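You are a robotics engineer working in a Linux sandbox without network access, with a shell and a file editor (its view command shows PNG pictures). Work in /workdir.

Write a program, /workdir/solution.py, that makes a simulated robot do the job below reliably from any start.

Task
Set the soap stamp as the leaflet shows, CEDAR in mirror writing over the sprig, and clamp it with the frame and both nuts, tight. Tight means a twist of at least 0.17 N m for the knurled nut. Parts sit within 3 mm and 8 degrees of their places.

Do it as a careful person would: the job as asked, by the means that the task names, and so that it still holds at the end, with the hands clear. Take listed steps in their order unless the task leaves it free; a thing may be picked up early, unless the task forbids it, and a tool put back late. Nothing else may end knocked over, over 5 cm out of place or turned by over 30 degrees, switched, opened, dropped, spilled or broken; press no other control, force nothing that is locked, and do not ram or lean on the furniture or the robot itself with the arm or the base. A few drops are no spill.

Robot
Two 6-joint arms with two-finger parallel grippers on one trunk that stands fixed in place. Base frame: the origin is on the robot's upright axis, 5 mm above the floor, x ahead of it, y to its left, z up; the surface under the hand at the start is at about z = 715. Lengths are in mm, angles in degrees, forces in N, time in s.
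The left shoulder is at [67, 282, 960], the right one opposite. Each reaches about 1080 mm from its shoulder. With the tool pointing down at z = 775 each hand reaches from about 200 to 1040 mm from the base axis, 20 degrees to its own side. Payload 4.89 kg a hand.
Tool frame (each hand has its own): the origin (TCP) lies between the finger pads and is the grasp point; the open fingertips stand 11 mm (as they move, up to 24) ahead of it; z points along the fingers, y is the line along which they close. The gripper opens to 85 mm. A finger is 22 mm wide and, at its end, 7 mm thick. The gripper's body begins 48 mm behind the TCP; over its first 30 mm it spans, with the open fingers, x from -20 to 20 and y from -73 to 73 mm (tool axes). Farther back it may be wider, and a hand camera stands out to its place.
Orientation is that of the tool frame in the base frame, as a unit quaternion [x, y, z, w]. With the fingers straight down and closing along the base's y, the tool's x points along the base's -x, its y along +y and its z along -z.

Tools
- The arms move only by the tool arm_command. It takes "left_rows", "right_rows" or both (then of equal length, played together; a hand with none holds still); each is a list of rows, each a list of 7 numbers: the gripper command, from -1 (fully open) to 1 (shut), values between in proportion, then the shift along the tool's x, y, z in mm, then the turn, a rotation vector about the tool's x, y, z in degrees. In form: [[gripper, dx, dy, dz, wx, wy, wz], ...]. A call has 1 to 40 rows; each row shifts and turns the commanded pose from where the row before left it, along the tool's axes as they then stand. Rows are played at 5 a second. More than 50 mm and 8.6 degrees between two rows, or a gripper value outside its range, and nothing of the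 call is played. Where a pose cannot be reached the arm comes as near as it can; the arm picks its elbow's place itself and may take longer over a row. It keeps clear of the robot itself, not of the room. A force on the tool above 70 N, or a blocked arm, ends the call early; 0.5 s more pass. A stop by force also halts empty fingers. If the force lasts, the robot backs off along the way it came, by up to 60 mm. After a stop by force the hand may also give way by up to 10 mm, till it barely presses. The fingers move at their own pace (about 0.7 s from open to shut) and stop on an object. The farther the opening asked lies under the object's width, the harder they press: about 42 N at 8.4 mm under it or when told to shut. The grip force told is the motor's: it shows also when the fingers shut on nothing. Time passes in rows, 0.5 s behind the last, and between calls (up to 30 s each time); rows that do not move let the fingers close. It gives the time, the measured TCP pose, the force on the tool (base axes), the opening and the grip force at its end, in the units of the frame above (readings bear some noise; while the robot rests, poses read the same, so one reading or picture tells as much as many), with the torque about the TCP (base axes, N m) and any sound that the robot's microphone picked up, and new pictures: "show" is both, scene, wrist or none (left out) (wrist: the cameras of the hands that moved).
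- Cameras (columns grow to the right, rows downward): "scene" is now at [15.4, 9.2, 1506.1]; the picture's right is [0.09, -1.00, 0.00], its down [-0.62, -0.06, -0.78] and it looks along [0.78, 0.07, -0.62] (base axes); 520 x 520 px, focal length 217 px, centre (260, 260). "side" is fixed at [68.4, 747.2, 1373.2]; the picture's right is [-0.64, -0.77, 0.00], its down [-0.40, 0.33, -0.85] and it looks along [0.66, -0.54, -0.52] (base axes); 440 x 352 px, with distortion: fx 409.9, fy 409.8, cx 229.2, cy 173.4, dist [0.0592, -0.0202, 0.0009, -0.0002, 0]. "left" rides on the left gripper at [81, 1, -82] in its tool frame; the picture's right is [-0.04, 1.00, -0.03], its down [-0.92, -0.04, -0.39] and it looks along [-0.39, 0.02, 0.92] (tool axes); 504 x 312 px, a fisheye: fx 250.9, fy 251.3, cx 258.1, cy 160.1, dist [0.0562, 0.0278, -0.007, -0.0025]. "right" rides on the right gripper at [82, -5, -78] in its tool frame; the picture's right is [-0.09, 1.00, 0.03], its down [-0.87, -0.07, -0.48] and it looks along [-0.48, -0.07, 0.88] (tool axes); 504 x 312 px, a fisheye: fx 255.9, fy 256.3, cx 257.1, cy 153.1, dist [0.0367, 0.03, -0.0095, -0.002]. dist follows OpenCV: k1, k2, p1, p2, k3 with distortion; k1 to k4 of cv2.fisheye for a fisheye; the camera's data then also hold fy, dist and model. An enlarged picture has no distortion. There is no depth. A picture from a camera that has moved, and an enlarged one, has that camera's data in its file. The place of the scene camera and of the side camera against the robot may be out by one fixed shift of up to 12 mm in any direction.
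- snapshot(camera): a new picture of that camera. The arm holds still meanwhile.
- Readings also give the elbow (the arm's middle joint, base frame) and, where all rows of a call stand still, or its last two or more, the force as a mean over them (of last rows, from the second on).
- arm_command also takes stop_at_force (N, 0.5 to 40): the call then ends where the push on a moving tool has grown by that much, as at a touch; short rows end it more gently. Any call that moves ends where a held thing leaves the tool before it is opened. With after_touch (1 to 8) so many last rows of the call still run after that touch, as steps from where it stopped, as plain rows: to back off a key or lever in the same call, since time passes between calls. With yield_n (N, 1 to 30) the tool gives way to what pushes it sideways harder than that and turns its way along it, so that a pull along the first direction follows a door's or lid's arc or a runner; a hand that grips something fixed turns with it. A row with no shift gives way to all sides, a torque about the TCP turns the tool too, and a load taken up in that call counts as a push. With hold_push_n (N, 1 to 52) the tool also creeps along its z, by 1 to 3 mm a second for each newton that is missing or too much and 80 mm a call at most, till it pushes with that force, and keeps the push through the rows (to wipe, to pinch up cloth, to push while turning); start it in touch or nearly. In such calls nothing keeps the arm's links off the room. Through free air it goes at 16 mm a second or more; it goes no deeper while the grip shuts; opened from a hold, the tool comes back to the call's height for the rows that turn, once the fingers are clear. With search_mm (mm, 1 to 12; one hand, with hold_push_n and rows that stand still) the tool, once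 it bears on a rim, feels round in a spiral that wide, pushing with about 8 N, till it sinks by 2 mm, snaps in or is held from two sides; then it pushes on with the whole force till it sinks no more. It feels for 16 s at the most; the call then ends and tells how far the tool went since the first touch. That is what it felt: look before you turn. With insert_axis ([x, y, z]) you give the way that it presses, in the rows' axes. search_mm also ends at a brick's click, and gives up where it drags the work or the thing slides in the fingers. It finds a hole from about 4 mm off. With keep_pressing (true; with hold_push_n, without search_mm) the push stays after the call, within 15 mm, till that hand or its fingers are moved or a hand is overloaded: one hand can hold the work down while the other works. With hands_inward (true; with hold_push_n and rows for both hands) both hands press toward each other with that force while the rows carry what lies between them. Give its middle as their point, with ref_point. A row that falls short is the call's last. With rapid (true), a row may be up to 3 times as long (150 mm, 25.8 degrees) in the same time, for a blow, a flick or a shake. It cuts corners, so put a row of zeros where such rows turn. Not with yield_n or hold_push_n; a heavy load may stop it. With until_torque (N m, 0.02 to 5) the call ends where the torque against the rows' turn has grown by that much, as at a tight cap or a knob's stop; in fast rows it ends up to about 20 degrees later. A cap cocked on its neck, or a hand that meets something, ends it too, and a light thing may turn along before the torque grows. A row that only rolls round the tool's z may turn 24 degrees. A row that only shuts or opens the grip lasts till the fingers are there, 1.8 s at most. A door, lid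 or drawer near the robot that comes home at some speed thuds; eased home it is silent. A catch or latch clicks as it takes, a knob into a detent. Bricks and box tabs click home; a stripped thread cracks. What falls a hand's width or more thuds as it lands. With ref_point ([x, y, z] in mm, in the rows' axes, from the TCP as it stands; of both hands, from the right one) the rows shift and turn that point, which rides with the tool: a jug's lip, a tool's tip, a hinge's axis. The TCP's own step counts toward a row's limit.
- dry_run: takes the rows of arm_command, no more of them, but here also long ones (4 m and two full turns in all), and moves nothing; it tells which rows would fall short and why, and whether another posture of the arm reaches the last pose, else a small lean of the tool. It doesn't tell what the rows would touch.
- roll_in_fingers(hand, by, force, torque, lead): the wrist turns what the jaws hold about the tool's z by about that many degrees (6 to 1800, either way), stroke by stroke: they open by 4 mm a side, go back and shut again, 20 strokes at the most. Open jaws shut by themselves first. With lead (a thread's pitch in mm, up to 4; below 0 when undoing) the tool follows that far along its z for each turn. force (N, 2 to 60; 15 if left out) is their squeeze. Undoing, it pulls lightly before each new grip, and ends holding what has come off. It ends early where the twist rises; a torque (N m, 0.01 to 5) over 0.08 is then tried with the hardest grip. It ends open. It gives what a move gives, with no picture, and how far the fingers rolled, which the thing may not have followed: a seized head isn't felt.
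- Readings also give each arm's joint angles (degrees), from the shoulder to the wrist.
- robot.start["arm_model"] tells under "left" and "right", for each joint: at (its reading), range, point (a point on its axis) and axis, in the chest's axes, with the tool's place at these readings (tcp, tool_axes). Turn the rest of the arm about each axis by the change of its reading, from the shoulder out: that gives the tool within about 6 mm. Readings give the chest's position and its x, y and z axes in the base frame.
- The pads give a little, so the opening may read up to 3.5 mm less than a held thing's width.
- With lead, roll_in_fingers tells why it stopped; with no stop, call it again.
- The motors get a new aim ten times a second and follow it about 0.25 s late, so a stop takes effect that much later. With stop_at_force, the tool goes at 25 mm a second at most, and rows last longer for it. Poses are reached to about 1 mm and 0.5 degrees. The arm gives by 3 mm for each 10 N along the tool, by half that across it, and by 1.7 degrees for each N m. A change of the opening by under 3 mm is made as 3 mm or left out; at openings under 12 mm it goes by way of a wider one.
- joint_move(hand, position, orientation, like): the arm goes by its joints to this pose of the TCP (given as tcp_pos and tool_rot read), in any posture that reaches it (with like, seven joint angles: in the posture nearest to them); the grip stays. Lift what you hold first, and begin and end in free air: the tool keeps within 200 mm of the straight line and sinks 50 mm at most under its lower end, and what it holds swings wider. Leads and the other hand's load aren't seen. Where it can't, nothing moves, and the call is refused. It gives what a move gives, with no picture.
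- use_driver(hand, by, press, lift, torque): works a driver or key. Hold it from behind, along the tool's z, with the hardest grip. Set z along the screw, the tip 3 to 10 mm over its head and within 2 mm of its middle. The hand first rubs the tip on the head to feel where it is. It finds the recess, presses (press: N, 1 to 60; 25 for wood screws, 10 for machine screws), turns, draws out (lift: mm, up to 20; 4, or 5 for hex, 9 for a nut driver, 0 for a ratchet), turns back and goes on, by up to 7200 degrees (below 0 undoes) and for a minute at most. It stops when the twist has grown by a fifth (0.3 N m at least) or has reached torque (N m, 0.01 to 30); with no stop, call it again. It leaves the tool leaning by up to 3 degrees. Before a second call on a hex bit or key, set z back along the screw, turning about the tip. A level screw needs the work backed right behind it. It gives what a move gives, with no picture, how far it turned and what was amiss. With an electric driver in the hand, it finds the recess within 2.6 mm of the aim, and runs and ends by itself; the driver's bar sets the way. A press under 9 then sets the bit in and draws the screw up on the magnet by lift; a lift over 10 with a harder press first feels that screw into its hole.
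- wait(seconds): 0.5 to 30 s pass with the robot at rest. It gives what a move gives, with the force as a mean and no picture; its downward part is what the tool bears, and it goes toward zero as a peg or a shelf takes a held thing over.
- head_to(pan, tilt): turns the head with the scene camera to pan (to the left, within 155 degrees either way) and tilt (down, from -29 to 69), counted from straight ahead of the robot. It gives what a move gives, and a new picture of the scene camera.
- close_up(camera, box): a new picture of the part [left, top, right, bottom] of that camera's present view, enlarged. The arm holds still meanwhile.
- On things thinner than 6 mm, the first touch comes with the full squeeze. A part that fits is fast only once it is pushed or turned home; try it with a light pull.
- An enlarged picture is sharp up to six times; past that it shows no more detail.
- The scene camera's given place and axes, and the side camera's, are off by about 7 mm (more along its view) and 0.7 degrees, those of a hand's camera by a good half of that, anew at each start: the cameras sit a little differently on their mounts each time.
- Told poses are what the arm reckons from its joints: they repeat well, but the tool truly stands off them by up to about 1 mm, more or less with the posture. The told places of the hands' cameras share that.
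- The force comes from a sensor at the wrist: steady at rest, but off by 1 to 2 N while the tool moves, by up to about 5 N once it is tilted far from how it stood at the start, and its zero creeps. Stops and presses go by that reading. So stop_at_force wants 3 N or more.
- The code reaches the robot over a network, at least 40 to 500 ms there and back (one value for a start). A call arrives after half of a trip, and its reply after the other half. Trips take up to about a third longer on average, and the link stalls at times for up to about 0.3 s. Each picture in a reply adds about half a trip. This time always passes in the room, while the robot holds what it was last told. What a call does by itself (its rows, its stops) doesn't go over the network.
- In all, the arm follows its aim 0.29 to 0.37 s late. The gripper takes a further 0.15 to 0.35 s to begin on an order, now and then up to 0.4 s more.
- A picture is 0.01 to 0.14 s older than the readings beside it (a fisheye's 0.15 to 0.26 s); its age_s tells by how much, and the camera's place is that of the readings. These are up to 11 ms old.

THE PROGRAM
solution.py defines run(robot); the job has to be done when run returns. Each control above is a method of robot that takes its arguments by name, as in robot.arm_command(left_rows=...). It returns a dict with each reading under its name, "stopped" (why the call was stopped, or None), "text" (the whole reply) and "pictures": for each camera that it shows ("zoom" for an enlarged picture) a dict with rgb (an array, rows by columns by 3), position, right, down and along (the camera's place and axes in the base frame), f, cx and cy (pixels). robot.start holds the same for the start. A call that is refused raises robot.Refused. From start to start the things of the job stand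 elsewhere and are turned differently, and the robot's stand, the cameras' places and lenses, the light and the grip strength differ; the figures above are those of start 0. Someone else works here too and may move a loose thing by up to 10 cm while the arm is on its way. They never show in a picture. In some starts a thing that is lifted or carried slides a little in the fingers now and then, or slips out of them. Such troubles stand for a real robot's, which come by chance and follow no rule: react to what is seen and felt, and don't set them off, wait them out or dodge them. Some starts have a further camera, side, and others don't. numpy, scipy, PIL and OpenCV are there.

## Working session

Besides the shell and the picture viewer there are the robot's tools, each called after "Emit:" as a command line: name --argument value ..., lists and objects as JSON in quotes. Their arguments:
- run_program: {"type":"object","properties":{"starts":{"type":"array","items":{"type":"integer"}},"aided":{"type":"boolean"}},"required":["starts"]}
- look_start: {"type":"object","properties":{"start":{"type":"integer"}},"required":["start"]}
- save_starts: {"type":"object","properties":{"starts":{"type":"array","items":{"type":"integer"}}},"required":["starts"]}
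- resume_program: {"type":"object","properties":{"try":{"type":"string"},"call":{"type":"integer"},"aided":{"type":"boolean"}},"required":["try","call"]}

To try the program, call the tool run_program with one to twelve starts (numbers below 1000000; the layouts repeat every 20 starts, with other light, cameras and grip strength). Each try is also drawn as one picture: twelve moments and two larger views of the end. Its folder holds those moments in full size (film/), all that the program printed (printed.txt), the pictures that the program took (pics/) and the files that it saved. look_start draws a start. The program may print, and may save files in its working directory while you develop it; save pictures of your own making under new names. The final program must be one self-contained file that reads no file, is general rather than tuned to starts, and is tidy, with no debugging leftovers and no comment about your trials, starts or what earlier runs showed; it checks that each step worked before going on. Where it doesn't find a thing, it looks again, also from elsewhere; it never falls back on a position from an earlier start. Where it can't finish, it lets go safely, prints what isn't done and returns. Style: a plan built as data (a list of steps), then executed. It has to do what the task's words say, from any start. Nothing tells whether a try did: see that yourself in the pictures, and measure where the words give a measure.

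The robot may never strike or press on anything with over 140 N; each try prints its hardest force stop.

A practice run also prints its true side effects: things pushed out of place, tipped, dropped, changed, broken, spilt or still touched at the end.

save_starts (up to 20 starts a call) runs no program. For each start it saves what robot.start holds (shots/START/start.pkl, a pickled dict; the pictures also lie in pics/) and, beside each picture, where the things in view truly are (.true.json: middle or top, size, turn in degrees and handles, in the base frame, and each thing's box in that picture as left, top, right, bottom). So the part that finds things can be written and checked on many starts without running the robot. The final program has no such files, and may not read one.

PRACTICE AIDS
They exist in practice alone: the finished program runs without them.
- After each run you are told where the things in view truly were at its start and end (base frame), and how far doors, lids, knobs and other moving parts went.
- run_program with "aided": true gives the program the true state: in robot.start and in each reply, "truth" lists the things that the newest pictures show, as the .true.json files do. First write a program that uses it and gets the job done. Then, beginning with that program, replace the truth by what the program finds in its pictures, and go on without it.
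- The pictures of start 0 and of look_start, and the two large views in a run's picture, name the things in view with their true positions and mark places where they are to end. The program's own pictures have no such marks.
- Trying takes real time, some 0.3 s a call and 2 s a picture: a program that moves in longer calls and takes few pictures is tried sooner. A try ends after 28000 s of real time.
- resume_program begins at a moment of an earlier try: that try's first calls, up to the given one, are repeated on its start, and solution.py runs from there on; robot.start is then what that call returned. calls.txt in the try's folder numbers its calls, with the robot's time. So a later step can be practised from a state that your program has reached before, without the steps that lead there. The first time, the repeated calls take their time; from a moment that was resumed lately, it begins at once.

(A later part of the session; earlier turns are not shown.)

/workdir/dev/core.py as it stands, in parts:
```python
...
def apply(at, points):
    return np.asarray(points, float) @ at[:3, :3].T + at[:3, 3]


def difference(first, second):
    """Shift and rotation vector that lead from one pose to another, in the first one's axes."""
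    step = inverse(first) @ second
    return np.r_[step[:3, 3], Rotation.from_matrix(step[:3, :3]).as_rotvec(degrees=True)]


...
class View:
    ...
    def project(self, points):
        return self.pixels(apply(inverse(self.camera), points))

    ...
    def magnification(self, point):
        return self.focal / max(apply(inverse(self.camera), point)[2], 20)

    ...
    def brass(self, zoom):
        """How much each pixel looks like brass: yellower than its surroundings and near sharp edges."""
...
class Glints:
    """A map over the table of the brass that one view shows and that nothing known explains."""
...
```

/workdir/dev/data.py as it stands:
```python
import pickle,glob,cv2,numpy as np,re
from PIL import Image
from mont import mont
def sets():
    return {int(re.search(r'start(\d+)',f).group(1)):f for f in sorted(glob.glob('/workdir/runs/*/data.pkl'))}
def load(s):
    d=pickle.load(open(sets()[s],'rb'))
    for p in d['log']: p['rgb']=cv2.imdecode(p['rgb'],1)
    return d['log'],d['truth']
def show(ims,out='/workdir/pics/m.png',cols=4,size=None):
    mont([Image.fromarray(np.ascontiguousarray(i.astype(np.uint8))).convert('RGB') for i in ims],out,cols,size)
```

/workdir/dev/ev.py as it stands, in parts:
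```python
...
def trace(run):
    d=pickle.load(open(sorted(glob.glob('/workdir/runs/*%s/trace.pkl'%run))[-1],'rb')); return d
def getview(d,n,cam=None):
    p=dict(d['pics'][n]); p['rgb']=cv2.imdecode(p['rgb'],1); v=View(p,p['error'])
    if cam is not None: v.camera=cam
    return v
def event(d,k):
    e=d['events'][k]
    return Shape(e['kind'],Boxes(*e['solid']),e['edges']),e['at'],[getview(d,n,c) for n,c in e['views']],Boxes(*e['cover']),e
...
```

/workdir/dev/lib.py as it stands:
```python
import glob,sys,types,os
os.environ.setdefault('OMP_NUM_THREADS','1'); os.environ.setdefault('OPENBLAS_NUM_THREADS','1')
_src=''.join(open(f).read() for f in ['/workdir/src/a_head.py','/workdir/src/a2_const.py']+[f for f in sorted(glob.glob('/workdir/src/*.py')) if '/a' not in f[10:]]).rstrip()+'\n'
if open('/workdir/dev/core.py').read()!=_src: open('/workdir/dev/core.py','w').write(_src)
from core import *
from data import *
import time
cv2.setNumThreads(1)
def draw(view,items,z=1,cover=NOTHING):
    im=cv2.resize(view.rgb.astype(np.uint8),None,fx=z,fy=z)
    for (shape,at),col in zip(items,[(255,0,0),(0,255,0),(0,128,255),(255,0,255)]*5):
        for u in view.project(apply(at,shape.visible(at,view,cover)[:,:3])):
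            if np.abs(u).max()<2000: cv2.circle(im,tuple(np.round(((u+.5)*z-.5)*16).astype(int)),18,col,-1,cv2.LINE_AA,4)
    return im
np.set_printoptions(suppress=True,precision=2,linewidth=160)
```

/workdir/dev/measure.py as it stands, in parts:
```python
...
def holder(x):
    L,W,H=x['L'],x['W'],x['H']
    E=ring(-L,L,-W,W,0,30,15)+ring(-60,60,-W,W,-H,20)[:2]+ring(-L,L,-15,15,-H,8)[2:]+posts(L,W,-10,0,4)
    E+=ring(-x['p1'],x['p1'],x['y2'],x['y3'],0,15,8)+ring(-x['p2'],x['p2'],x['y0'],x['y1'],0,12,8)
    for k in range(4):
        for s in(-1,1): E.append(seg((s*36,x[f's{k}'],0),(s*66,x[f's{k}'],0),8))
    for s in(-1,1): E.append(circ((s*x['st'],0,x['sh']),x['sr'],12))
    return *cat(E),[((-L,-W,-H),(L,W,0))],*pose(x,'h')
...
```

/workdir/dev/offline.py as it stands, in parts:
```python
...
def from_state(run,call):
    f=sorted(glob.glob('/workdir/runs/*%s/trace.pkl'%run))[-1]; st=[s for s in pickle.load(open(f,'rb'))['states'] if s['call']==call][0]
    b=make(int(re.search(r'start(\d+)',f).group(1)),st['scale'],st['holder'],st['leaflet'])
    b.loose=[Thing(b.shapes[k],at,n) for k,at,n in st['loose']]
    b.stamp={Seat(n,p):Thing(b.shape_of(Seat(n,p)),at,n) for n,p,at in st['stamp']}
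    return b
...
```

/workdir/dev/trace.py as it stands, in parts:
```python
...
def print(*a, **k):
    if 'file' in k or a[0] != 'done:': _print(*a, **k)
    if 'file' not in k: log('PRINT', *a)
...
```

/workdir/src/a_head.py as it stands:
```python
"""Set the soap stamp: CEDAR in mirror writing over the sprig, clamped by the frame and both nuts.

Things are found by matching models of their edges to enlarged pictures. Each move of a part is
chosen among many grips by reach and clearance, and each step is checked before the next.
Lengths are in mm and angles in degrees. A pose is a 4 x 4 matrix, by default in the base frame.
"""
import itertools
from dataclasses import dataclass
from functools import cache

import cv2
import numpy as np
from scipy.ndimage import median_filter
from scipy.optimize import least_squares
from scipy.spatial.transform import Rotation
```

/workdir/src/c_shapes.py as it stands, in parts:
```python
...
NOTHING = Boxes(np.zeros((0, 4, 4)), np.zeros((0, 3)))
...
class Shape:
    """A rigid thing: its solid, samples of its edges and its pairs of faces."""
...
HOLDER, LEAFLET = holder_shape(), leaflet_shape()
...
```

View /workdir/runs/014_start112/film.png

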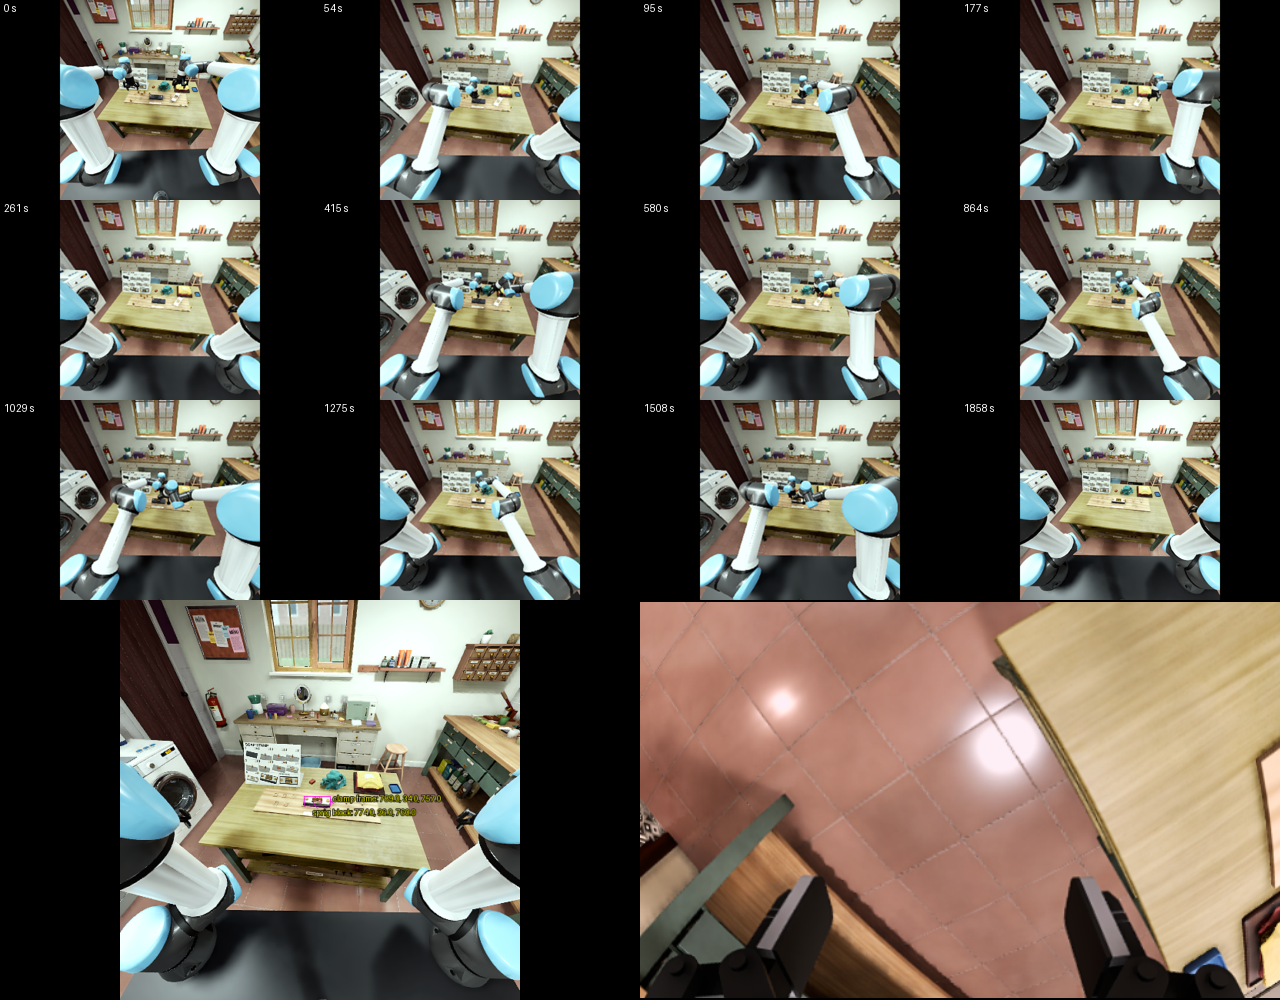

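```bash
cd /workdir; for s in 112 118; do echo "== $s"; grep -n -B9 "did not get round" runs/014_start$s/trace.txt | cut -c1-210; done
```

```text
== 112
172- 189  769   locate seen_in nut 0.16 [70.2   0.87 16.85  0.03 -0.09  0.  ] ev50
173- 189  769   check_stamp -> [('R', [0.2, -0.4, 0.0]), ('A', [0.2, -0.4, 0.0]), ('D', [0.4, -0.4, 0.0])] (25s)
174- 189  769 PRINT done: set the letter D
175- 189  777   choose_move -> ('E', 'left', 'grip', array([  -8.  ,   -0.  ,  -19.53,   -0.  ,   -0.  , -180.  ]), 'merit 0.96 open +14', 'pick', array([-12.,  -0.,   0.,  77.]), 73, 'put', array([-20.,   0., 
176- 189  777 take 
177- 191  787   fit straddle letter 0.88 moved [ 0.15 -0.05 -0.    0.    0.    0.14] at [-99.59  59.95  -3.43] ev51
178- 192  789     move set_fingers l at [-91.83  57.27  56.44] err [0. 0. 0.] F [0.4 0.3 0.9] gap 31.2 
179- 193  792     move straddle l at [-91.92  57.16  38.14] err [ 0.07 -0.3   0.04] F [ 0.5 -0.3  0.5] gap 31.2 
180- 194  796     move straddle l at [-91.58  57.71  23.54] err [0.41 0.25 7.44] F [0.9 0.7 1.2] gap 31.2 in row 12 (left hand): FORCE as was asked; the commanded pose now lies on the row's line, 
181: 194  796 PRINT set the letter E: the fingers did not get round the letter
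--
221- 246  986 inspect (array([ 305.83, -112.  ,   -6.26]), ['nut'])
222- 252 1004   locate inspect nut 0.82 [313.22 -97.97 -14.32  -0.92  -0.41  86.95] ev63
223- 252 1004   inspect -> ('nut', 'nut', 0) (18s)
224- 252 1015   choose_move -> ('E', 'left', 'grip', array([ -8.  ,   0.  , -19.53,   0.  ,   0.  ,   0.  ]), 'merit 0.96 open +14', 'pick', array([ -12.,   -0.,   -0., -103.]), 73, 'put', array([-20.,  -0.,  -
225- 252 1015 take 
226- 255 1034   fit straddle letter 0.87 moved [ 0.23  1.18 -0.    0.   -0.    0.05] at [-99.11  61.06  -3.  ] ev64
227- 256 1037     move set_fingers l at [-91.47  57.62  56.54] err [0. 0. 0.] F [0.4 0.4 0.5] gap 31.2 
228- 257 1039     move straddle l at [-91.54  58.21  38.24] err [-0.04 -0.36 -0.29] F [1.3 0.6 0.7] gap 31.2 
229- 258 1043     move straddle l at [-91.47  58.43  23.44] err [ 0.04 -0.15  6.91] F [0.9 1.1 1.7] gap 31.2 in row 11 (left hand): FORCE as was asked; the commanded pose now lies on the row's line, 
230: 258 1043 PRINT set the letter E: the fingers did not get round the letter
== 118
62- 102  440   inspect -> ('nut', 'nut', 0) (20s)
63- 102  440 restage 
64- 102  441   choose_move -> None (0s)
65- 102  441   choose_move -> (None, 'left', 'grip', array([  22.91,    0.  ,   -1.92,   -0.  , -102.  ,   -0.  ]), 'merit 0.82 open +8', 'pick', array([-5., -8., -1., -3.]), 84, 'put', array([ -24.,    5.,  -1
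66- 102  441 take 
67- 105  456   fit straddle letter 0.86 moved [-0.01  0.27  0.14 -0.16 -0.   -0.01] at [-239.43  139.91  -24.44] ev23
68- 106  458     move set_fingers l at [-238.5   142.02   38.22] err [0. 0. 0.] F [1.9 0.6 1.1] gap 25.2 
69- 107  461     move straddle l at [-238.34  143.32   20.32] err [0.8  0.08 0.01] F [ 1.6 -0.1  1.7] gap 25.2 
70- 108  465     move straddle l at [-238.07  142.61    1.62] err [ 0.9  -0.6   3.31] F [1.2 0.3 1.7] gap 25.2 in row 14 (left hand): FORCE as was asked; the commanded pose now lies on the row's line, 
71: 108  465 PRINT set the letter R: the fingers did not get round the letter
--
122- 177  727   inspect -> ('nut', 'nut', 0) (22s)
123- 177  727 restage 
124- 177  727   choose_move -> None (0s)
125- 177  728   choose_move -> (None, 'left', 'grip', array([ 24.03,   0.  ,  -6.7 ,  -0.  , -90.  ,  -0.  ]), 'merit 0.64 open +4', 'pick', array([-6.,  3., -0., -3.]), 30, 'put', array([ -28.,    0.,   -0., -
126- 177  728 take 
127- 180  741   fit straddle letter 0.83 moved [-0.01  0.22  0.23 -0.23 -0.   -0.01] at [-239.6   140.11  -24.59] ev38
128- 181  745     move set_fingers l at [-238.21  148.32   39.22] err [0. 0. 0.] F [2.4 1.  0.1] gap 20.7 
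129- 182  747     move straddle l at [-238.2   148.42   21.42] err [0.05 0.41 0.38] F [1.9 0.6 0.7] gap 20.7 
130- 183  751     move straddle l at [-238.01  148.31    3.92] err [0.16 0.31 4.88] F [0.8 1.2 0.8] gap 20.7 in row 13 (left hand): FORCE as was asked; the commanded pose now lies on the row's line, 
131: 183  751 PRINT set the letter R: the fingers did not get round the letter
```

```bash
cd /workdir && for s in 114 109; do echo "== $s"; grep -n "sprig" runs/014_start$s/trace.txt | grep -v check_stamp | head -16| cut -c1-200; done
```

```text
== 114
33:  51  226 inspect (array([-353.57,   50.83,   -5.67]), ['letter', 'sprig', 'nut'])
38:  59  260 inspect (array([-322.59,   31.47,   -5.67]), ['letter', 'sprig', 'nut'])
42:  65  288 inspect (array([267.84, -16.93,  -5.67]), ['letter', 'sprig', 'nut'])
45:  72  320 inspect (array([-258.71,   10.17,   -5.67]), ['letter', 'sprig', 'nut'])
49:  79  349 inspect (array([ 409.38, -110.15,  -17.67]), ['letter', 'sprig', 'nut'])
50:  86  378   locate inspect sprig 0.76 [ 416.82 -100.61  -15.45   -0.29    0.44 -115.86] ev19
51:  86  378   read_sign -> ('sprig', 's0.90 s0.49') (0s)
52:  86  378   inspect -> ('sprig', 'sprig', 0) (29s)
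243: 239 1085   choose_move -> ('sprig', 'right', 'grip', array([ -0.  ,  -0.  , -20.41,  -0.  ,   0.  , -90.  ]), 'merit 1.20 open +14', 'pick', array([-20.,  -0.,   0., -93.]), 330, 'put', array([ 1
245: 241 1096   fit straddle sprig 0.01 moved [-0.07  0.17  0.   -0.   -0.    0.01] at [ 417.09 -100.88  -15.45] ev68
246: 241 1096 PRINT set the sprig: the sprig is no longer where it was
264: 256 1154 inspect (array([267.84, -16.93,  -5.67]), ['sprig', 'nut'])
267: 262 1178 inspect (array([ 407.41, -184.89,  -17.67]), ['sprig', 'nut'])
268: 268 1200   locate inspect sprig 0.77 [ 418.29 -170.95  -15.41   -0.38    0.69 -114.14] ev76
269: 268 1200   read_sign -> ('sprig', 's0.91 s0.48') (0s)
270: 268 1200   inspect -> ('sprig', 'sprig', 0) (23s)
== 109
32:  51  217 inspect (array([412.15, -56.82, -18.11]), ['letter', 'sprig', 'nut'])
33:  57  254   locate inspect sprig 0.87 [419.88 -40.75 -15.76   0.13   0.02 -99.51] ev15
34:  57  254   read_sign -> ('sprig', 's0.88 s0.49') (0s)
35:  57  254   inspect -> ('sprig', 'sprig', 0) (37s)
243: 234 1027   choose_move -> ('sprig', 'right', 'grip', array([ -0.  ,  -0.  , -20.35,  -0.  ,   0.  , -90.  ]), 'merit 1.20 open +14', 'pick', array([-14.,  -0.,  -0.,  88.]), 357, 'put', array([ 2
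245: 237 1040   fit straddle sprig 0.05 moved [-0.07  0.53  0.   -0.    0.   -0.01] at [419.37 -40.54 -15.76] ev68
246: 237 1040 PRINT set the sprig: the sprig is no longer where it was
264: 252 1098 inspect (array([ 435.75, -115.84,  -18.11]), ['sprig', 'nut'])
265: 258 1122   locate inspect sprig 0.86 [ 442.98 -102.04  -15.87    0.37   -0.25  -94.69] ev75
266: 258 1122   read_sign -> ('sprig', 's0.87 s0.48') (0s)
267: 258 1122   inspect -> ('sprig', 'sprig', 0) (24s)
274: 270 1169   choose_move -> ('sprig', 'right', 'grip', array([ -0.  ,  -0.  , -20.35,  -0.  ,   0.  , -90.  ]), 'merit 1.20 open +14', 'pick', array([-17.,  -0.,  -0.,  96.]), 422, 'put', array([ 2
276: 272 1173   fit straddle sprig 0.96 moved [-0.15  0.35 -0.    0.    0.   -0.1 ] at [ 442.64 -101.97  -15.88] ev78
285: 281 1217   held sprig 0.66 2 moved [ 0.61 -0.05  0.02  1.59  0.01 -0.06] at [  0.32 -13.83  49.47] ev81
300: 292 1262   read_sign -> ('sprig', 's0.92 s0.55') (0s)
305: 292 1264 PRINT done: set the sprig
```

```bash
cd /workdir/dev && cat ev.py offline.py | head -90; sed -n 125,200p ../runs/014_start118/trace.txt | grep -v "seen_in\|read_sign\|anchor" | cut -c1-230 | tail -32
```

```text
"""python ev.py RUN ev ev ... [z=1] [crop=1] -> pics/m.png"""
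from lib import *
import sys
def trace(run):
    d=pickle.load(open(sorted(glob.glob('/workdir/runs/*%s/trace.pkl'%run))[-1],'rb')); return d
def getview(d,n,cam=None):
    p=dict(d['pics'][n]); p['rgb']=cv2.imdecode(p['rgb'],1); v=View(p,p['error'])
    if cam is not None: v.camera=cam
    return v
def event(d,k):
    e=d['events'][k]
    return Shape(e['kind'],Boxes(*e['solid']),e['edges']),e['at'],[getview(d,n,c) for n,c in e['views']],Boxes(*e['cover']),e
if __name__=='__main__':
    o=dict(a.split('=') for a in sys.argv[2:] if '=' in a)
    d=trace(sys.argv[1]); ims=[]
    for k in [a for a in sys.argv[2:] if '=' not in a]:
        if k[0]=='p': ims.append(getview(d,int(k[1:])).rgb); continue
        sh,at,views,cover,e=event(d,int(k))
        for v in views:
            if 'crop' in o:
                u=v.project(apply(at,sh.points)); c=(u.min(0)+u.max(0))/2; h=(u.max(0)-u.min(0)).max()*float(o['crop'])/2
                z=max(1,round(250/h)); im=draw(v,[(sh,at)],z,cover)
                ims.append(cv2.getRectSubPix(im,(500,500),tuple(float(x) for x in c*z)))
            else: ims.append(draw(v,[(sh,at)],1,cover))
    show(ims,cols=int(o.get('cols',4)),size=int(o.get('size',0)) or None)
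from lib import *
import json
class Fake:
    class Refused(Exception): pass
    def __init__(s,n): s.start=pickle.load(open('/workdir/shots/%d/start.pkl'%(n%20),'rb'))
def make(n,scale,holder,leaflet):
    b=Bench(Fake(n)); b.scale=scale; b.holder=Thing(HOLDER.scaled(scale),holder)
    b.shapes={s.kind:s.scaled(scale) for s,_ in KIT}
    b.board=Thing(board_shape().scaled(scale),holder); b.table=holder@shift(z=TABLE*scale)
    b.leaflet=Thing(LEAFLET,leaflet); return b
def from_events(run):
    f=sorted(glob.glob('/workdir/runs/*%s/trace.pkl'%run))[-1]; d=pickle.load(open(f,'rb')); ev=d['events']
    a=[e for e in ev if e['who']=='anchor'][0]; s=a['edges'][:,0].max()/90
    b=make(int(re.search(r'start(\d+)',f).group(1)),s,a['start'],[e for e in ev if e['kind']=='leaflet'][-1]['at'])
    for e in ev:
        if e['who'] in('take','straddle'): break
        if e['who']=='inspect' and e['share']>=0.64:
            t=Thing(b.shapes[e['kind']],e['at'],e['kind']); t.at=settled(t)
            b.loose=[p for p in b.loose if length(p.place-t.place)>8]+[t]
    return b
def from_state(run,call):
    f=sorted(glob.glob('/workdir/runs/*%s/trace.pkl'%run))[-1]; st=[s for s in pickle.load(open(f,'rb'))['states'] if s['call']==call][0]
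    b=make(int(re.search(r'start(\d+)',f).group(1)),st['scale'],st['holder'],st['leaflet'])
    b.loose=[Thing(b.shapes[k],at,n) for k,at,n in st['loose']]
    b.stamp={Seat(n,p):Thing(b.shape_of(Seat(n,p)),at,n) for n,p,at in st['stamp']}
    return b
SEATS=[*ROW,SPRIG,FRAME,*NUTS.values()]
def fill(b,seat): b.stamp={s:Thing(b.shape_of(s),b.pose_of(s),s.name) for s in SEATS[:SEATS.index(seat)]}
def tell(m,p): return '%s %s m%.2f sp %d/%d'%(m.arm.side[0],difference(DOWN,m.grip.tool).round(),m.grip.merit,m.arm.posture(p.at@m.grip.tool)[1],m.arm.posture(m.goal@m.grip.tool)[1])
def route(b,p,seat,verbose=False):
    leans={'letter':LEANS[:7],'sprig':LEANS[:7],'frame':LEANS[:7],'nut':LEANS[:3]}[p.shape.kind]; out=[]; keep=p.at
    for _ in range(5):
        m=(tilt(p.at)<45 or p.shape.kind in('nut','frame')) and choose_move(b,p,equivalents(p.shape,b.pose_of(seat)),leans)
        if m: out.append('SET'+verbose*(' '+tell(m,p))); break
        spot=free_spot(b,p)
        for skew,(i,att) in itertools.product(SKEWS,enumerate(stages(p))):
            m=choose_move(b,p,resting(p.shape,spot+.8*skew*UP,att),LEANS,skew)
            if m: break
        if not m: out.append('NONE'); break
        out.append('st%d/sk%d'%(i,skew)+verbose*(' '+tell(m,p))); p.at=shift(z=-.8*skew)@m.goal; p.at=settled(p)
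    p.at=keep; return out
 227  919   locate inspect letter 0.81 [-281.61    2.39   -3.23    0.68   -0.65 -132.4 ] ev48
 227  919   inspect -> ('letter', 'A', 0) (25s)
 227  919 inspect (array([-147.67,   16.34,   -5.63]), ['letter', 'nut'])
 233  942   locate inspect letter 0.77 [-146.69   16.42   -3.21   -0.45    0.19  153.54] ev49
 233  942   inspect -> ('letter', 'D', 0) (23s)
 233  942 inspect (array([-236.78,  111.26,   -5.63]), ['letter', 'nut'])
 239  967   locate inspect letter 0.80 [-239.41  139.88  -24.62  -63.46   76.91   59.45] ev50
 239  967   inspect -> ('letter', None, 94) (25s)
 239  967 inspect (array([ 396.55, -116.71,   -8.63]), ['nut'])
 246  992   locate inspect nut 0.93 [ 405.94 -103.25  -25.15   -0.35    1.14  117.63] ev51
 246  992   inspect -> ('nut', 'nut', 0) (24s)
 246  992 inspect (array([243.63, -22.4 ,  -5.63]), ['nut'])
 252 1011   locate inspect nut 0.90 [249.77  -8.09 -13.93  -0.71   0.18  87.6 ] ev52
 252 1011   inspect -> ('nut', 'nut', 0) (20s)
 252 1011 restage 
 252 1011   choose_move -> None (0s)
 252 1013   choose_move -> (None, 'left', 'grip', array([  24.  ,    0.  ,    1.42,   -0.  , -114.  ,   -0.  ]), 'merit 0.52 open +8', 'pick', array([ -5., -20.,  -1.,  -3.]), 130, 'put', array([ -20.,   13.,  -21., -123.]), 257) 
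 252 1013 take 
 255 1027   fit straddle letter 0.92 moved [ 0.    0.01 -0.08 -0.1  -0.   -0.01] at [-239.44  139.81  -24.62] ev53
 256 1029     move set_fingers l at [-239.    139.75   38.72] err [0. 0. 0.] F [1.7 0.6 2.1] gap 25.2 
 257 1032     move straddle l at [-239.1   139.75   21.22] err [ 0.43 -0.15 -0.21] F [2.  0.6 1.6] gap 25.2 
 258 1036     move straddle l at [-239.11  139.55   -0.78] err [ 0.37 -0.34 -0.21] F [2.4 0.9 1.2] gap 25.2 
 259 1040     move set_fingers l at [-239.3   139.86   -1.38] err [0. 0. 0.] F [2.  0.8 1.4] gap 17.3 
 260 1044     move take l at [-238.58  139.4     0.28] err [ 0.75 -0.34 -0.1 ] F [1.7 1.  0.4] gap 17.3 
 262 1063     move put_down l at [ -59.4  -220.27  -23.68] err [ 0.69 -0.31 15.98] F [1.6 2.3 0.9] gap 17.3 in row 20 (left hand): FORCE as was asked; the commanded pose now lies on the row's line, 
 262 1063 let_go 
 263 1066     move set_fingers l at [ -60.17 -219.28   -0.48] err [0. 0. 0.] F [1.2 2.3 0.7] gap 25.2 
 264 1069     move let_go l at [ -60.66 -219.06   29.72] err [-0.52  0.2   0.2 ] F [ 1.6  2.2 -0.2] gap 25.2 
 264 1069 inspect (array([ -60.  , -220.  ,  -24.47]), ['letter'])
 266 1076     move set_fingers l at [ -91.61 -199.91   66.62] err [0. 0. 0.] F [0.9 1.1 0.4] gap 85.3 
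 271 1090   locate inspect letter 0.69 [ -59.64 -219.53  -24.74   39.73   81.15  -41.23] ev54
 271 1100   locate inspect letter 0.69 [ -59.63 -219.53  -24.74   93.88  -46.     97.62] ev55
```

```bash
cd /workdir/dev && python ev.py 014_start118 23 38 crop=60 cols=2 size=500; ls pics/m.png ../pics/m.png
```

```text
../pics/m.pngls: cannot access 'pics/m.png': No such file or directory
```

```bash
cd /workdir/dev && python ev.py 014_start118 23 38 50 cols=3 size=400
```

```text
(no output)
```

View /workdir/pics/m.png

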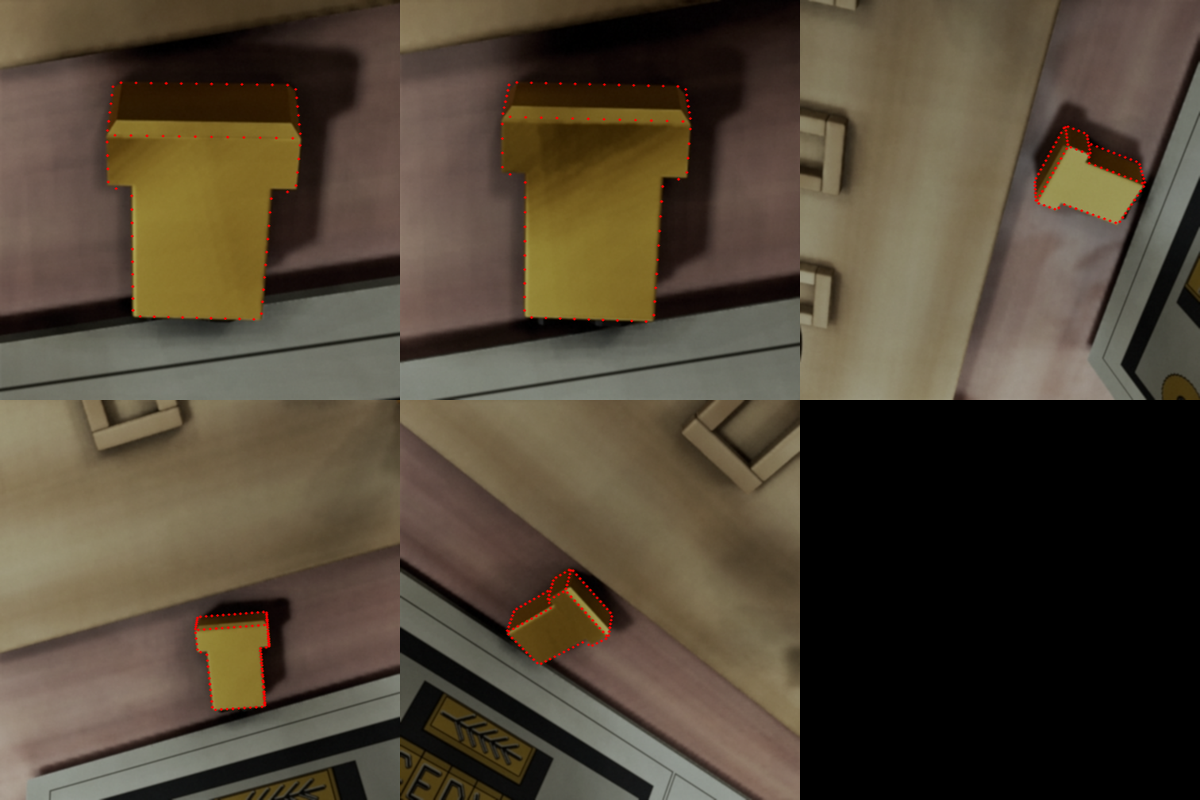

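```bash
cd /workdir/dev && cat lib.py | head -60; cat > t12.py <<'E'
from ev import *
from offline import *
d=trace('014_start118')
b=from_state('014_start118',252)
print(difference(b.holder.at,b.leaflet.at))
sh,at,views,cover,e=event(d,50)
L=Shape('leaflet',LEAFLET.solid,np.vstack([LEAFLET.edges+[dx,0,0,0,0,0] for dx in (0,2,4,6)]))
ims=[draw(v,[(L,b.leaflet.at)],1,NOTHING) for v in views]
k=[i for i,e in enumerate(d['events']) if e['kind']=='leaflet'][-1]
sh,at,vs,cover,e=event(d,k)
ims+=[draw(vs[1],[(LEAFLET,at)],1,NOTHING)]
show(ims,cols=2,size=600)
E
python t12.py
```

```text
import glob,sys,types,os
os.environ.setdefault('OMP_NUM_THREADS','1'); os.environ.setdefault('OPENBLAS_NUM_THREADS','1')
_src=''.join(open(f).read() for f in ['/workdir/src/a_head.py','/workdir/src/a2_const.py']+[f for f in sorted(glob.glob('/workdir/src/*.py')) if '/a' not in f[10:]]).rstrip()+'\n'
if open('/workdir/dev/core.py').read()!=_src: open('/workdir/dev/core.py','w').write(_src)
from core import *
from data import *
import time
cv2.setNumThreads(1)
def draw(view,items,z=1,cover=NOTHING):
    im=cv2.resize(view.rgb.astype(np.uint8),None,fx=z,fy=z)
    for (shape,at),col in zip(items,[(255,0,0),(0,255,0),(0,128,255),(255,0,255)]*5):
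        for u in view.project(apply(at,shape.visible(at,view,cover)[:,:3])):
            if np.abs(u).max()<2000: cv2.circle(im,tuple(np.round(((u+.5)*z-.5)*16).astype(int)),18,col,-1,cv2.LINE_AA,4)
    return im
np.set_printoptions(suppress=True,precision=2,linewidth=160)
[-367.9   156.43  -30.63    0.     -0.      1.76]
```

View /workdir/pics/m.png

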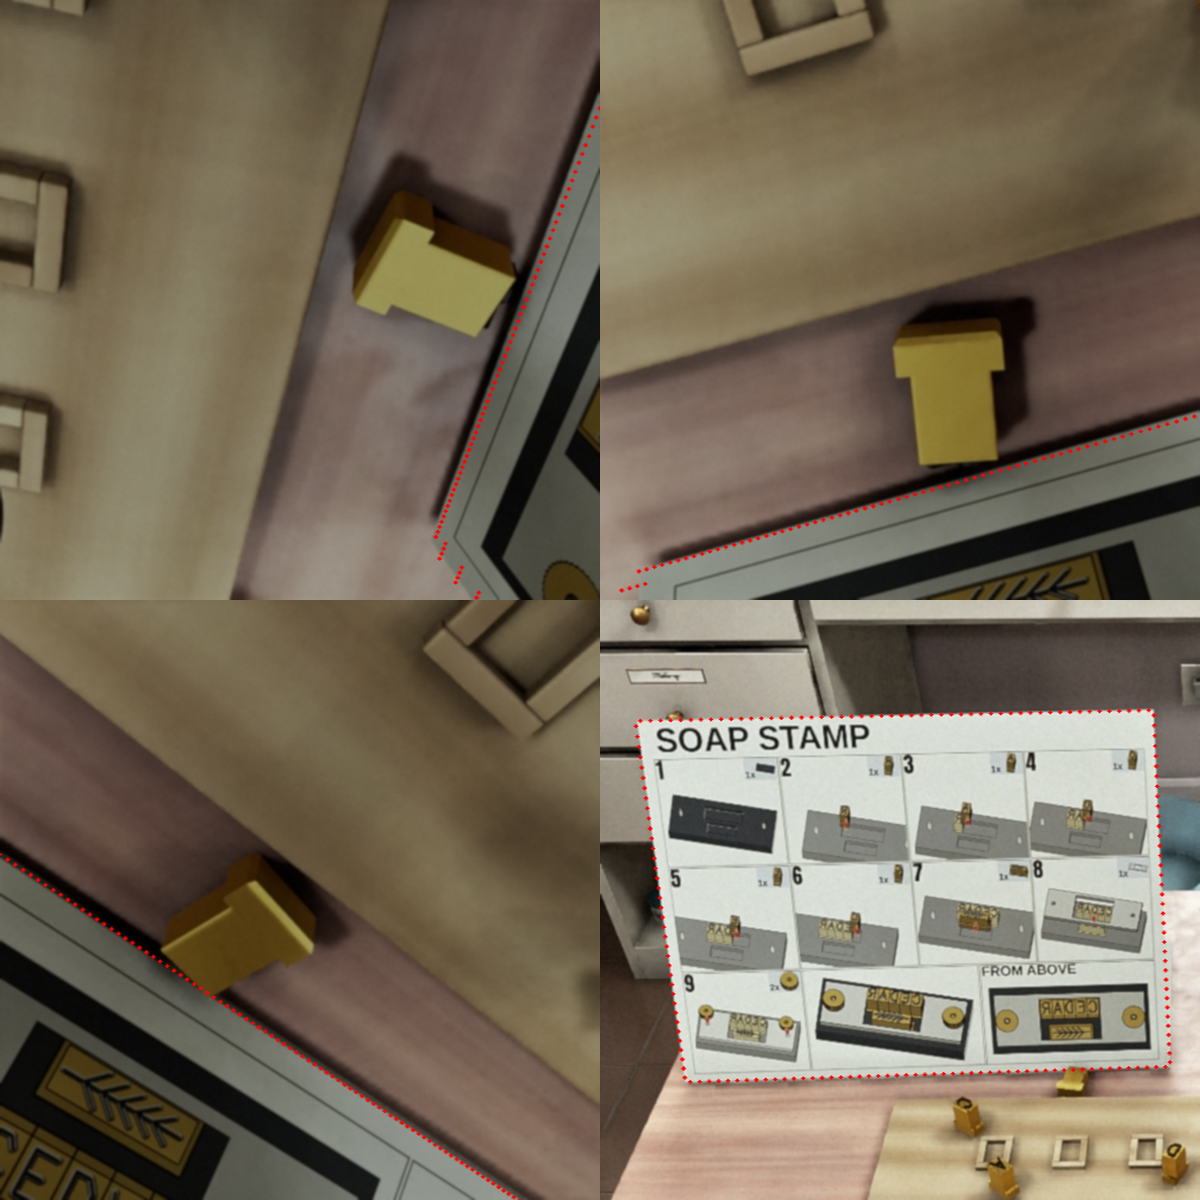

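```bash
cd /workdir/dev && cat > t12.py <<'E'
from ev import *
from offline import *
d=trace('014_start118')
b=from_state('014_start118',252)
sh,at,views,cover,e=event(d,50)
c=apply(b.leaflet.at,[211,1,1.7])
ims=[]
for v in views[:2]:
    u=v.project(c); print(u,v.size)
    im=cv2.getRectSubPix(v.rgb,(100,100),tuple(map(float,u)))
    ims.append(np.clip(cv2.resize(im,None,fx=5,fy=5,interpolation=cv2.INTER_CUBIC)*1.6,0,255))
show(ims,cols=2)
E
python t12.py; python - <<'E'
import json,glob
for f in glob.glob('/workdir/shots/*/pics/*.true.json'):
    for t in (lambda j: j if isinstance(j,list) else j.get('things',j.get('truth',[])))(json.load(open(f))):
        if 'leaflet' in str(t.get('name')): print(f[15:],t); raise SystemExit
E
```

```text
[367.23 446.36] [504 504]
[ 38.56 477.68] [504 504]
8/pics/000_side.true.json {'name': 'stamp leaflet', 'centre': [999.0, 347.0, 851.0], 'size': [420.0, 193.0, 265.0], 'yaw': -95.0, 'tilt': 0, 'foot_top_z': [719.0, 984.0], 'box': [181, 269, 451, 374]}
```

View /workdir/pics/m.png

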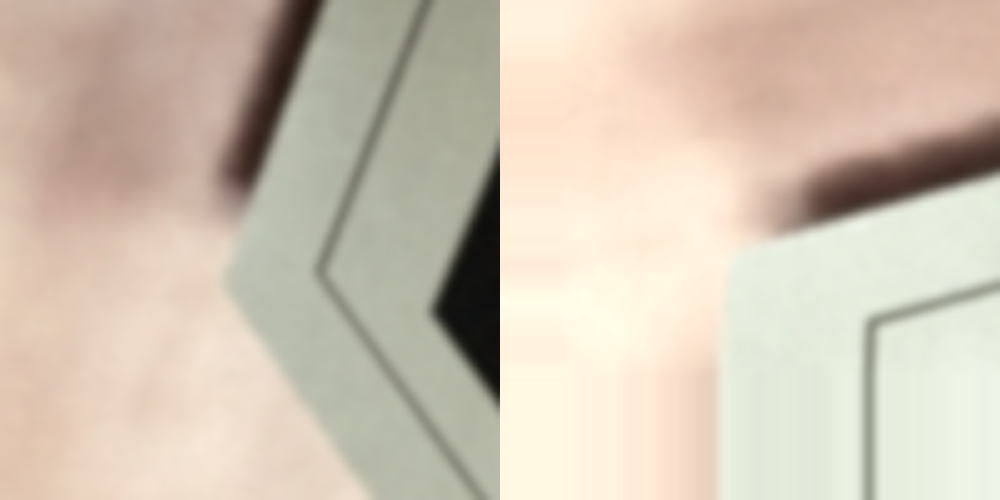

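```bash
cd /workdir && grep -n "inspect\|choose_move\|PRINT\|restage\|drag\|overviews" runs/014_start119/trace.txt | grep -v "inspect ->" | cut -c1-170 | sed 's/array//g; s/  */ /g' | head -110
```

```text
26: 40 160 PRINT done: measure the holder
27: 40 160 overviews False
28: 44 175 inspect (([238.69, 48.14, -4.45]), ['frame'])
30: 51 212 locate inspect frame 0.79 [237.03 47.7 -3.8 0.53 -0.33 -0.16] ev14
32: 51 212 inspect (([-230.18, 78.24, -5.45]), ['letter', 'sprig', 'nut'])
34: 59 256 locate inspect letter 0.79 [-232.66 83.94 -4.17 0.21 0.08 81.67] ev15
37: 59 256 inspect (([-123.87, 133.86, -17.45]), ['letter', 'sprig', 'nut'])
38: 65 281 locate inspect letter 0.73 [-127.71 156.01 -21.45 5.43 -135.05 -114.37] ev16
41: 65 281 inspect (([-373.37, 35.66, -5.45]), ['letter', 'sprig', 'nut'])
42: 71 306 locate inspect letter 0.77 [-378.1 42.44 -3.49 -0.57 0.31 173.14] ev17
45: 71 306 inspect (([ 289.04, -161.08, -17.45]), ['letter', 'sprig', 'nut'])
46: 78 334 locate inspect sprig 0.88 [ 304.6 -139.58 -15.27 0.14 -0.22 -123.18] ev18
49: 78 334 inspect (([-164.38, 87.91, -5.45]), ['letter', 'nut'])
50: 85 363 locate inspect letter 0.78 [-166.99 98.87 -4.02 -0.05 -0.23 -174.35] ev19
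53: 85 364 inspect (([ 78.65, 159.42, -17.45]), ['letter', 'nut'])
54: 92 393 locate inspect letter 0.29 [ 64.73 170.93 -14.71 49.05 83.63 105.76] ev20
57: 92 393 inspect (([271.01, -57.22, -5.45]), ['letter', 'nut'])
58: 98 415 locate inspect nut 0.93 [282.91 -41.2 -13.85 -0.51 -0.13 64.95] ev21
60: 98 415 inspect (([ 23.6 , 177.12, -17.45]), ['letter', 'nut'])
61: 104 437 locate inspect nut 0.35 [ 46.77 166.12 -20.25 16.02 115.9 121.44] ev22
63: 104 437 inspect (([ 189.74, -101.73, -5.45]), ['letter', 'nut'])
64: 110 459 locate inspect nut 0.93 [200.53 -86.67 -14.2 -0.45 -0.12 54.84] ev23
66: 110 459 inspect (([260.83, 54.02, -4.45]), ['letter'])
67: 116 480 locate inspect letter 0.37 [276.4 31.76 -14.61 -0.31 175.58 1.1 ] ev24
70: 116 481 inspect (([241.85, 161.39, -17.45]), ['letter'])
71: 122 500 locate inspect letter 0.38 [259.16 172.48 -25.72 -65.13 68.28 73.22] ev25
74: 122 501 inspect (([501.4 , 147.62, -17.45]), ['letter'])
75: 128 523 locate inspect letter 0.33 [ 529.16 169.8 -17.85 28.47 13.62 -118.39] ev26
78: 128 523 inspect (([273.98, 2.05, 3.55]), ['letter'])
79: 134 545 locate inspect letter 0.30 [295.55 14.29 -4.41 9.76 21.91 -79.22] ev27
82: 134 545 inspect (([106.18, 145.66, -17.45]), ['letter'])
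83: 140 567 locate inspect letter 0.30 [113.85 164.37 -10.5 18.17 15.04 -77.56] ev28
86: 140 568 choose_move -> ('R', 'left', 'grip', ([ -0. , 0. , -21.97, 0. , 0. , 0. ]), 'merit 1.18 open +14', 'pick', ([ 4., 0., -0., 84.]), 2
122: 167 678 PRINT done: set the letter R
123: 167 678 overviews False
125: 172 689 inspect (([ 78.65, 159.42, -17.45]), ['letter'])
126: 178 711 locate inspect letter 0.26 [104. 170.34 -4.98 -56.7 58.15 95.05] ev38
129: 178 711 inspect (([ 23.6 , 177.12, -17.45]), ['letter'])
130: 184 733 locate inspect letter 0.27 [ 35.28 181.87 -16.35 16.19 15.42 -71.18] ev39
133: 184 733 inspect (([260.83, 54.02, -4.45]), ['letter'])
134: 190 753 locate inspect letter 0.38 [277.82 31.52 -15.05 1.9 173.19 -1.25] ev40
137: 190 753 inspect (([241.85, 161.39, -17.45]), ['letter'])
138: 196 772 locate inspect letter 0.39 [259.87 172.15 -24.58 -66.59 63.88 67.52] ev41
141: 196 772 inspect (([501.4 , 147.62, -17.45]), ['letter'])
142: 202 791 locate inspect letter 0.33 [ 525.3 164.47 -4.37 22.42 10.42 -118.61] ev42
145: 202 791 inspect (([273.98, 2.05, 3.55]), ['letter'])
146: 208 812 locate inspect letter 0.29 [296.85 12.07 1.49 13.8 17.34 -81.05] ev43
149: 208 812 inspect (([108.15, 145.66, -17.45]), ['letter'])
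150: 214 837 locate inspect letter 0.31 [113.82 163.99 -9.44 16.98 16.04 -77.46] ev44
153: 214 837 restage 
154: 214 837 choose_move -> None (0s)
155: 214 838 choose_move -> (None, 'left', 'grip', ([ -0. , 22.1 , 2.01, 78.03, -78.03, 63.18]), 'merit 1.20 open +8', 'pick', ([-14., -2., 1., 23.
167: 226 895 inspect (([ -60. , -220. , -20.25]), ['letter'])
168: 233 921 locate inspect letter 0.82 [ -59.85 -219.66 -20.84 96.41 21.45 18.9 ] ev46
171: 233 921 overviews False
172: 238 931 inspect (([ 78.65, 159.42, -17.45]), ['letter'])
173: 244 952 locate inspect letter 0.27 [ 65.58 171.25 -13.74 48.69 81.99 106.41] ev47
176: 244 952 inspect (([ 25.57, 179.08, -17.45]), ['letter'])
177: 250 972 locate inspect letter 0.29 [ 35.14 181.31 -15.35 18.47 14. -72.59] ev48
180: 250 972 inspect (([260.83, 54.02, -4.45]), ['letter'])
181: 256 993 locate inspect letter 0.66 [ 278.01 36.24 -11.96 -5.73 -113.24 -133.46] ev49
182: 256 998 locate inspect letter 0.59 [ 278.9 27.97 -17.1 -117.12 -118.48 0.64] ev50
185: 256 998 restage 
186: 256 998 choose_move -> (None, 'right', 'grip', ([ -0. , 20.66, -13.24, 45.19, 45.19, -81.53]), 'merit 1.16 open +14', 'pick', ([ 31., -40., -1., -
198: 267 1054 inspect (([ -60. , -220. , -15.37]), ['letter'])
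200: 274 1077 locate inspect letter 0.83 [ -60.06 -219.79 -15.36 0.26 -0.22 124.4 ] ev52
203: 274 1077 restage 
204: 274 1077 choose_move -> None (0s)
205: 274 1080 choose_move -> None (3s)
206: 274 1083 choose_move -> None (2s)
207: 274 1086 choose_move -> None (3s)
208: 274 1088 choose_move -> None (1s)
209: 274 1094 choose_move -> None (6s)
210: 274 1097 choose_move -> None (4s)
211: 274 1101 choose_move -> None (4s)
212: 274 1102 choose_move -> None (1s)
213: 274 1106 choose_move -> None (4s)
214: 274 1109 choose_move -> None (3s)
215: 274 1112 choose_move -> None (3s)
216: 274 1113 choose_move -> None (1s)
217: 274 1116 choose_move -> None (3s)
218: 274 1119 choose_move -> None (3s)
219: 274 1122 choose_move -> None (3s)
220: 274 1122 PRINT set the letter A: the fingers do not get at the letter
237: 281 1167 overviews False
238: 286 1183 inspect (([238.69, 48.14, -4.45]), ['frame'])
239: 292 1208 locate inspect frame 0.79 [237.02 47.74 -3.85 0.68 -0.25 -0.1 ] ev58
241: 292 1209 inspect (([-230.18, 78.24, -5.45]), ['letter', 'sprig', 'nut'])
243: 300 1240 locate inspect letter 0.80 [-232.65 83.89 -4.19 0.25 0.09 81.63] ev59
246: 300 1240 inspect (([ 289.04, -161.08, -17.45]), ['letter', 'sprig', 'nut'])
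247: 307 1269 locate inspect sprig 0.87 [ 304.48 -139.6 -15.32 0.01 -0.01 -123.12] ev60
250: 307 1269 inspect (([-164.38, 89.85, -5.45]), ['letter', 'nut'])
251: 314 1295 locate inspect letter 0.78 [-166.98 98.8 -4.27 -0.05 -0.2 -174.16] ev61
254: 314 1295 inspect (([ -60.95, -224. , -17.45]), ['letter', 'nut'])
255: 321 1321 locate inspect letter 0.82 [ -59.92 -219.94 -15.14 0.28 -0.17 124.37] ev62
258: 321 1321 inspect (([ 78.65, 159.42, -17.45]), ['letter', 'nut'])
259: 327 1344 locate inspect letter 0.30 [ 64.35 170.72 -15.08 49.22 84.47 105.51] ev63
262: 327 1344 inspect (([271.01, -57.22, -5.45]), ['letter', 'nut'])
263: 333 1365 locate inspect nut 0.93 [282.79 -41.06 -14.09 -0.47 -0.37 -25.2 ] ev64
265: 333 1365 inspect (([ 189.74, -101.73, -5.45]), ['letter', 'nut'])
266: 339 1386 locate inspect nut 0.93 [200.54 -86.83 -13.79 -0.61 -0.08 85. ] ev65
268: 339 1386 inspect (([ 25.57, 179.08, -17.45]), ['letter'])
269: 345 1406 locate inspect letter 0.29 [ 35.23 181.03 -14.93 18.02 14.27 -72.35] ev66
272: 345 1406 inspect (([260.83, 54.02, -4.45]), ['letter'])
273: 351 1426 locate inspect letter 0.43 [ 278.96 36.98 -11.68 12.39 -110.78 -127.31] ev67
274: 351 1432 locate inspect letter 0.55 [ 269.93 33.35 -18.29 3.58 -143.29 -11.06] ev68
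277: 351 1432 inspect (([241.85, 161.39, -17.45]), ['letter'])
278: 357 1456 locate inspect letter 0.39 [259.79 172.27 -24.97 -66.64 63.89 67.56] ev69
281: 357 1456 inspect (([501.4 , 147.62, -17.45]), ['letter'])
282: 363 1477 locate inspect letter 0.35 [521.55 169.65 -21.31 55.88 -92.38 -90.92] ev70
```

```bash
cd /workdir && grep -n "inspect\|choose_move\|PRINT\|restage\|drag\|overviews" runs/014_start119/trace.txt | grep -v "inspect ->" | cut -c1-150 | sed 's/array//g; s/  */ /g' | sed -n 111,150p; cd dev; cat > t13.py <<'E'
from ev import *
from offline import *
run=sys.argv[1]
d=trace(run)
b=from_state(run,d['states'][0]['call'])
ns=[n for n,p in enumerate(d['pics']) if 41<=p['call']<=44]
ims=[]
for n in ns[:2]:
    v=getview(d,n); g=Glints(v,b.table)
    zoom=v.magnification(b.holder.place)
    ims+=[v.rgb,np.dstack([v.brass(min(zoom,3))*255]*3)]
show(ims,cols=2,size=520)
E
python t13.py 014_start119
```

```text
285: 363 1477 inspect (([273.98, 2.05, 3.55]), ['letter'])
286: 369 1498 locate inspect letter 0.32 [296.36 14.8 -6.09 9.75 23.17 -78.24] ev71
289: 369 1498 inspect (([106.18, 145.66, -17.45]), ['letter'])
290: 375 1519 locate inspect letter 0.30 [113.82 164.02 -10.68 19.14 16.93 -77.08] ev72
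293: 375 1519 overviews True
294: 397 1576 inspect (([-285.72, -151.48, -17.45]), ['letter'])
295: 404 1600 locate inspect letter 0.80 [-267.49 -146.98 -24.93 80.63 59.72 -82.29] ev73
298: 404 1600 restage 
299: 404 1600 choose_move -> (None, 'left', 'grip', ([ 22.37, 0. , -16.24, 76.07, 0. , -163.14]), 'merit 0.43 open +14', 'pick', ar
311: 415 1649 inspect (([ 100. , -220. , -15.37]), ['letter'])
312: 422 1675 locate inspect letter 0.85 [ 101.56 -219.59 -15.25 0.08 -0.24 125.51] ev75
315: 422 1686 choose_move -> ('A', 'right', 'grip', ([ -8. , 0. , -18.97, 0. , 0. , 0. ]), 'merit 0.89 open +14', 'pick', ([1
352: 449 1794 PRINT done: set the letter A
353: 449 1804 choose_move -> ('D', 'left', 'grip', ([ -8. , 0. , -18.97, 0. , 0. , 0. ]), 'merit 0.89 open +14', 'pick', ([-1
388: 476 1897 PRINT done: set the letter D
389: 476 1907 choose_move -> ('E', 'right', 'grip', ([ -8. , -0. , -18.97, -0. , -0. , -180. ]), 'merit 0.90 open +14', 'pick', ar
424: 503 2004 PRINT done: set the letter E
425: 503 2010 choose_move -> ('C', 'left', 'grip', ([ -8. , 0. , -18.97, 0. , 0. , 0. ]), 'merit 0.89 open +14', 'pick', ([-8
459: 529 2094 PRINT done: set the letter C
460: 529 2096 choose_move -> ('sprig', 'right', 'grip', ([ -0. , -0. , -21.43, -0. , 0. , -90. ]), 'merit 1.16 open +14', 'pick', arra
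491: 552 2163 PRINT done: set the sprig
492: 552 2165 choose_move -> ('frame', 'right', 'grip', ([ -0. , -0. , -18.03, -0. , -0. , -180. ]), 'merit 1.13 open +14', 'pick'
523: 574 2236 PRINT done: lay the frame on
524: 574 2238 choose_move -> ('nut', 'right', 'grip', ([ -0. , -0. , -22.84, -0. , -0. , -120. ]), 'merit 0.84 open +8', 'pick', a
565: 606 2593 PRINT done: screw the left nut tight
566: 606 2596 choose_move -> ('nut', 'right', 'grip', ([ -0. , -0. , -22.84, -0. , -0. , -140. ]), 'merit 0.84 open +14', 'pick', 
607: 638 2900 PRINT done: screw the right nut tight
```

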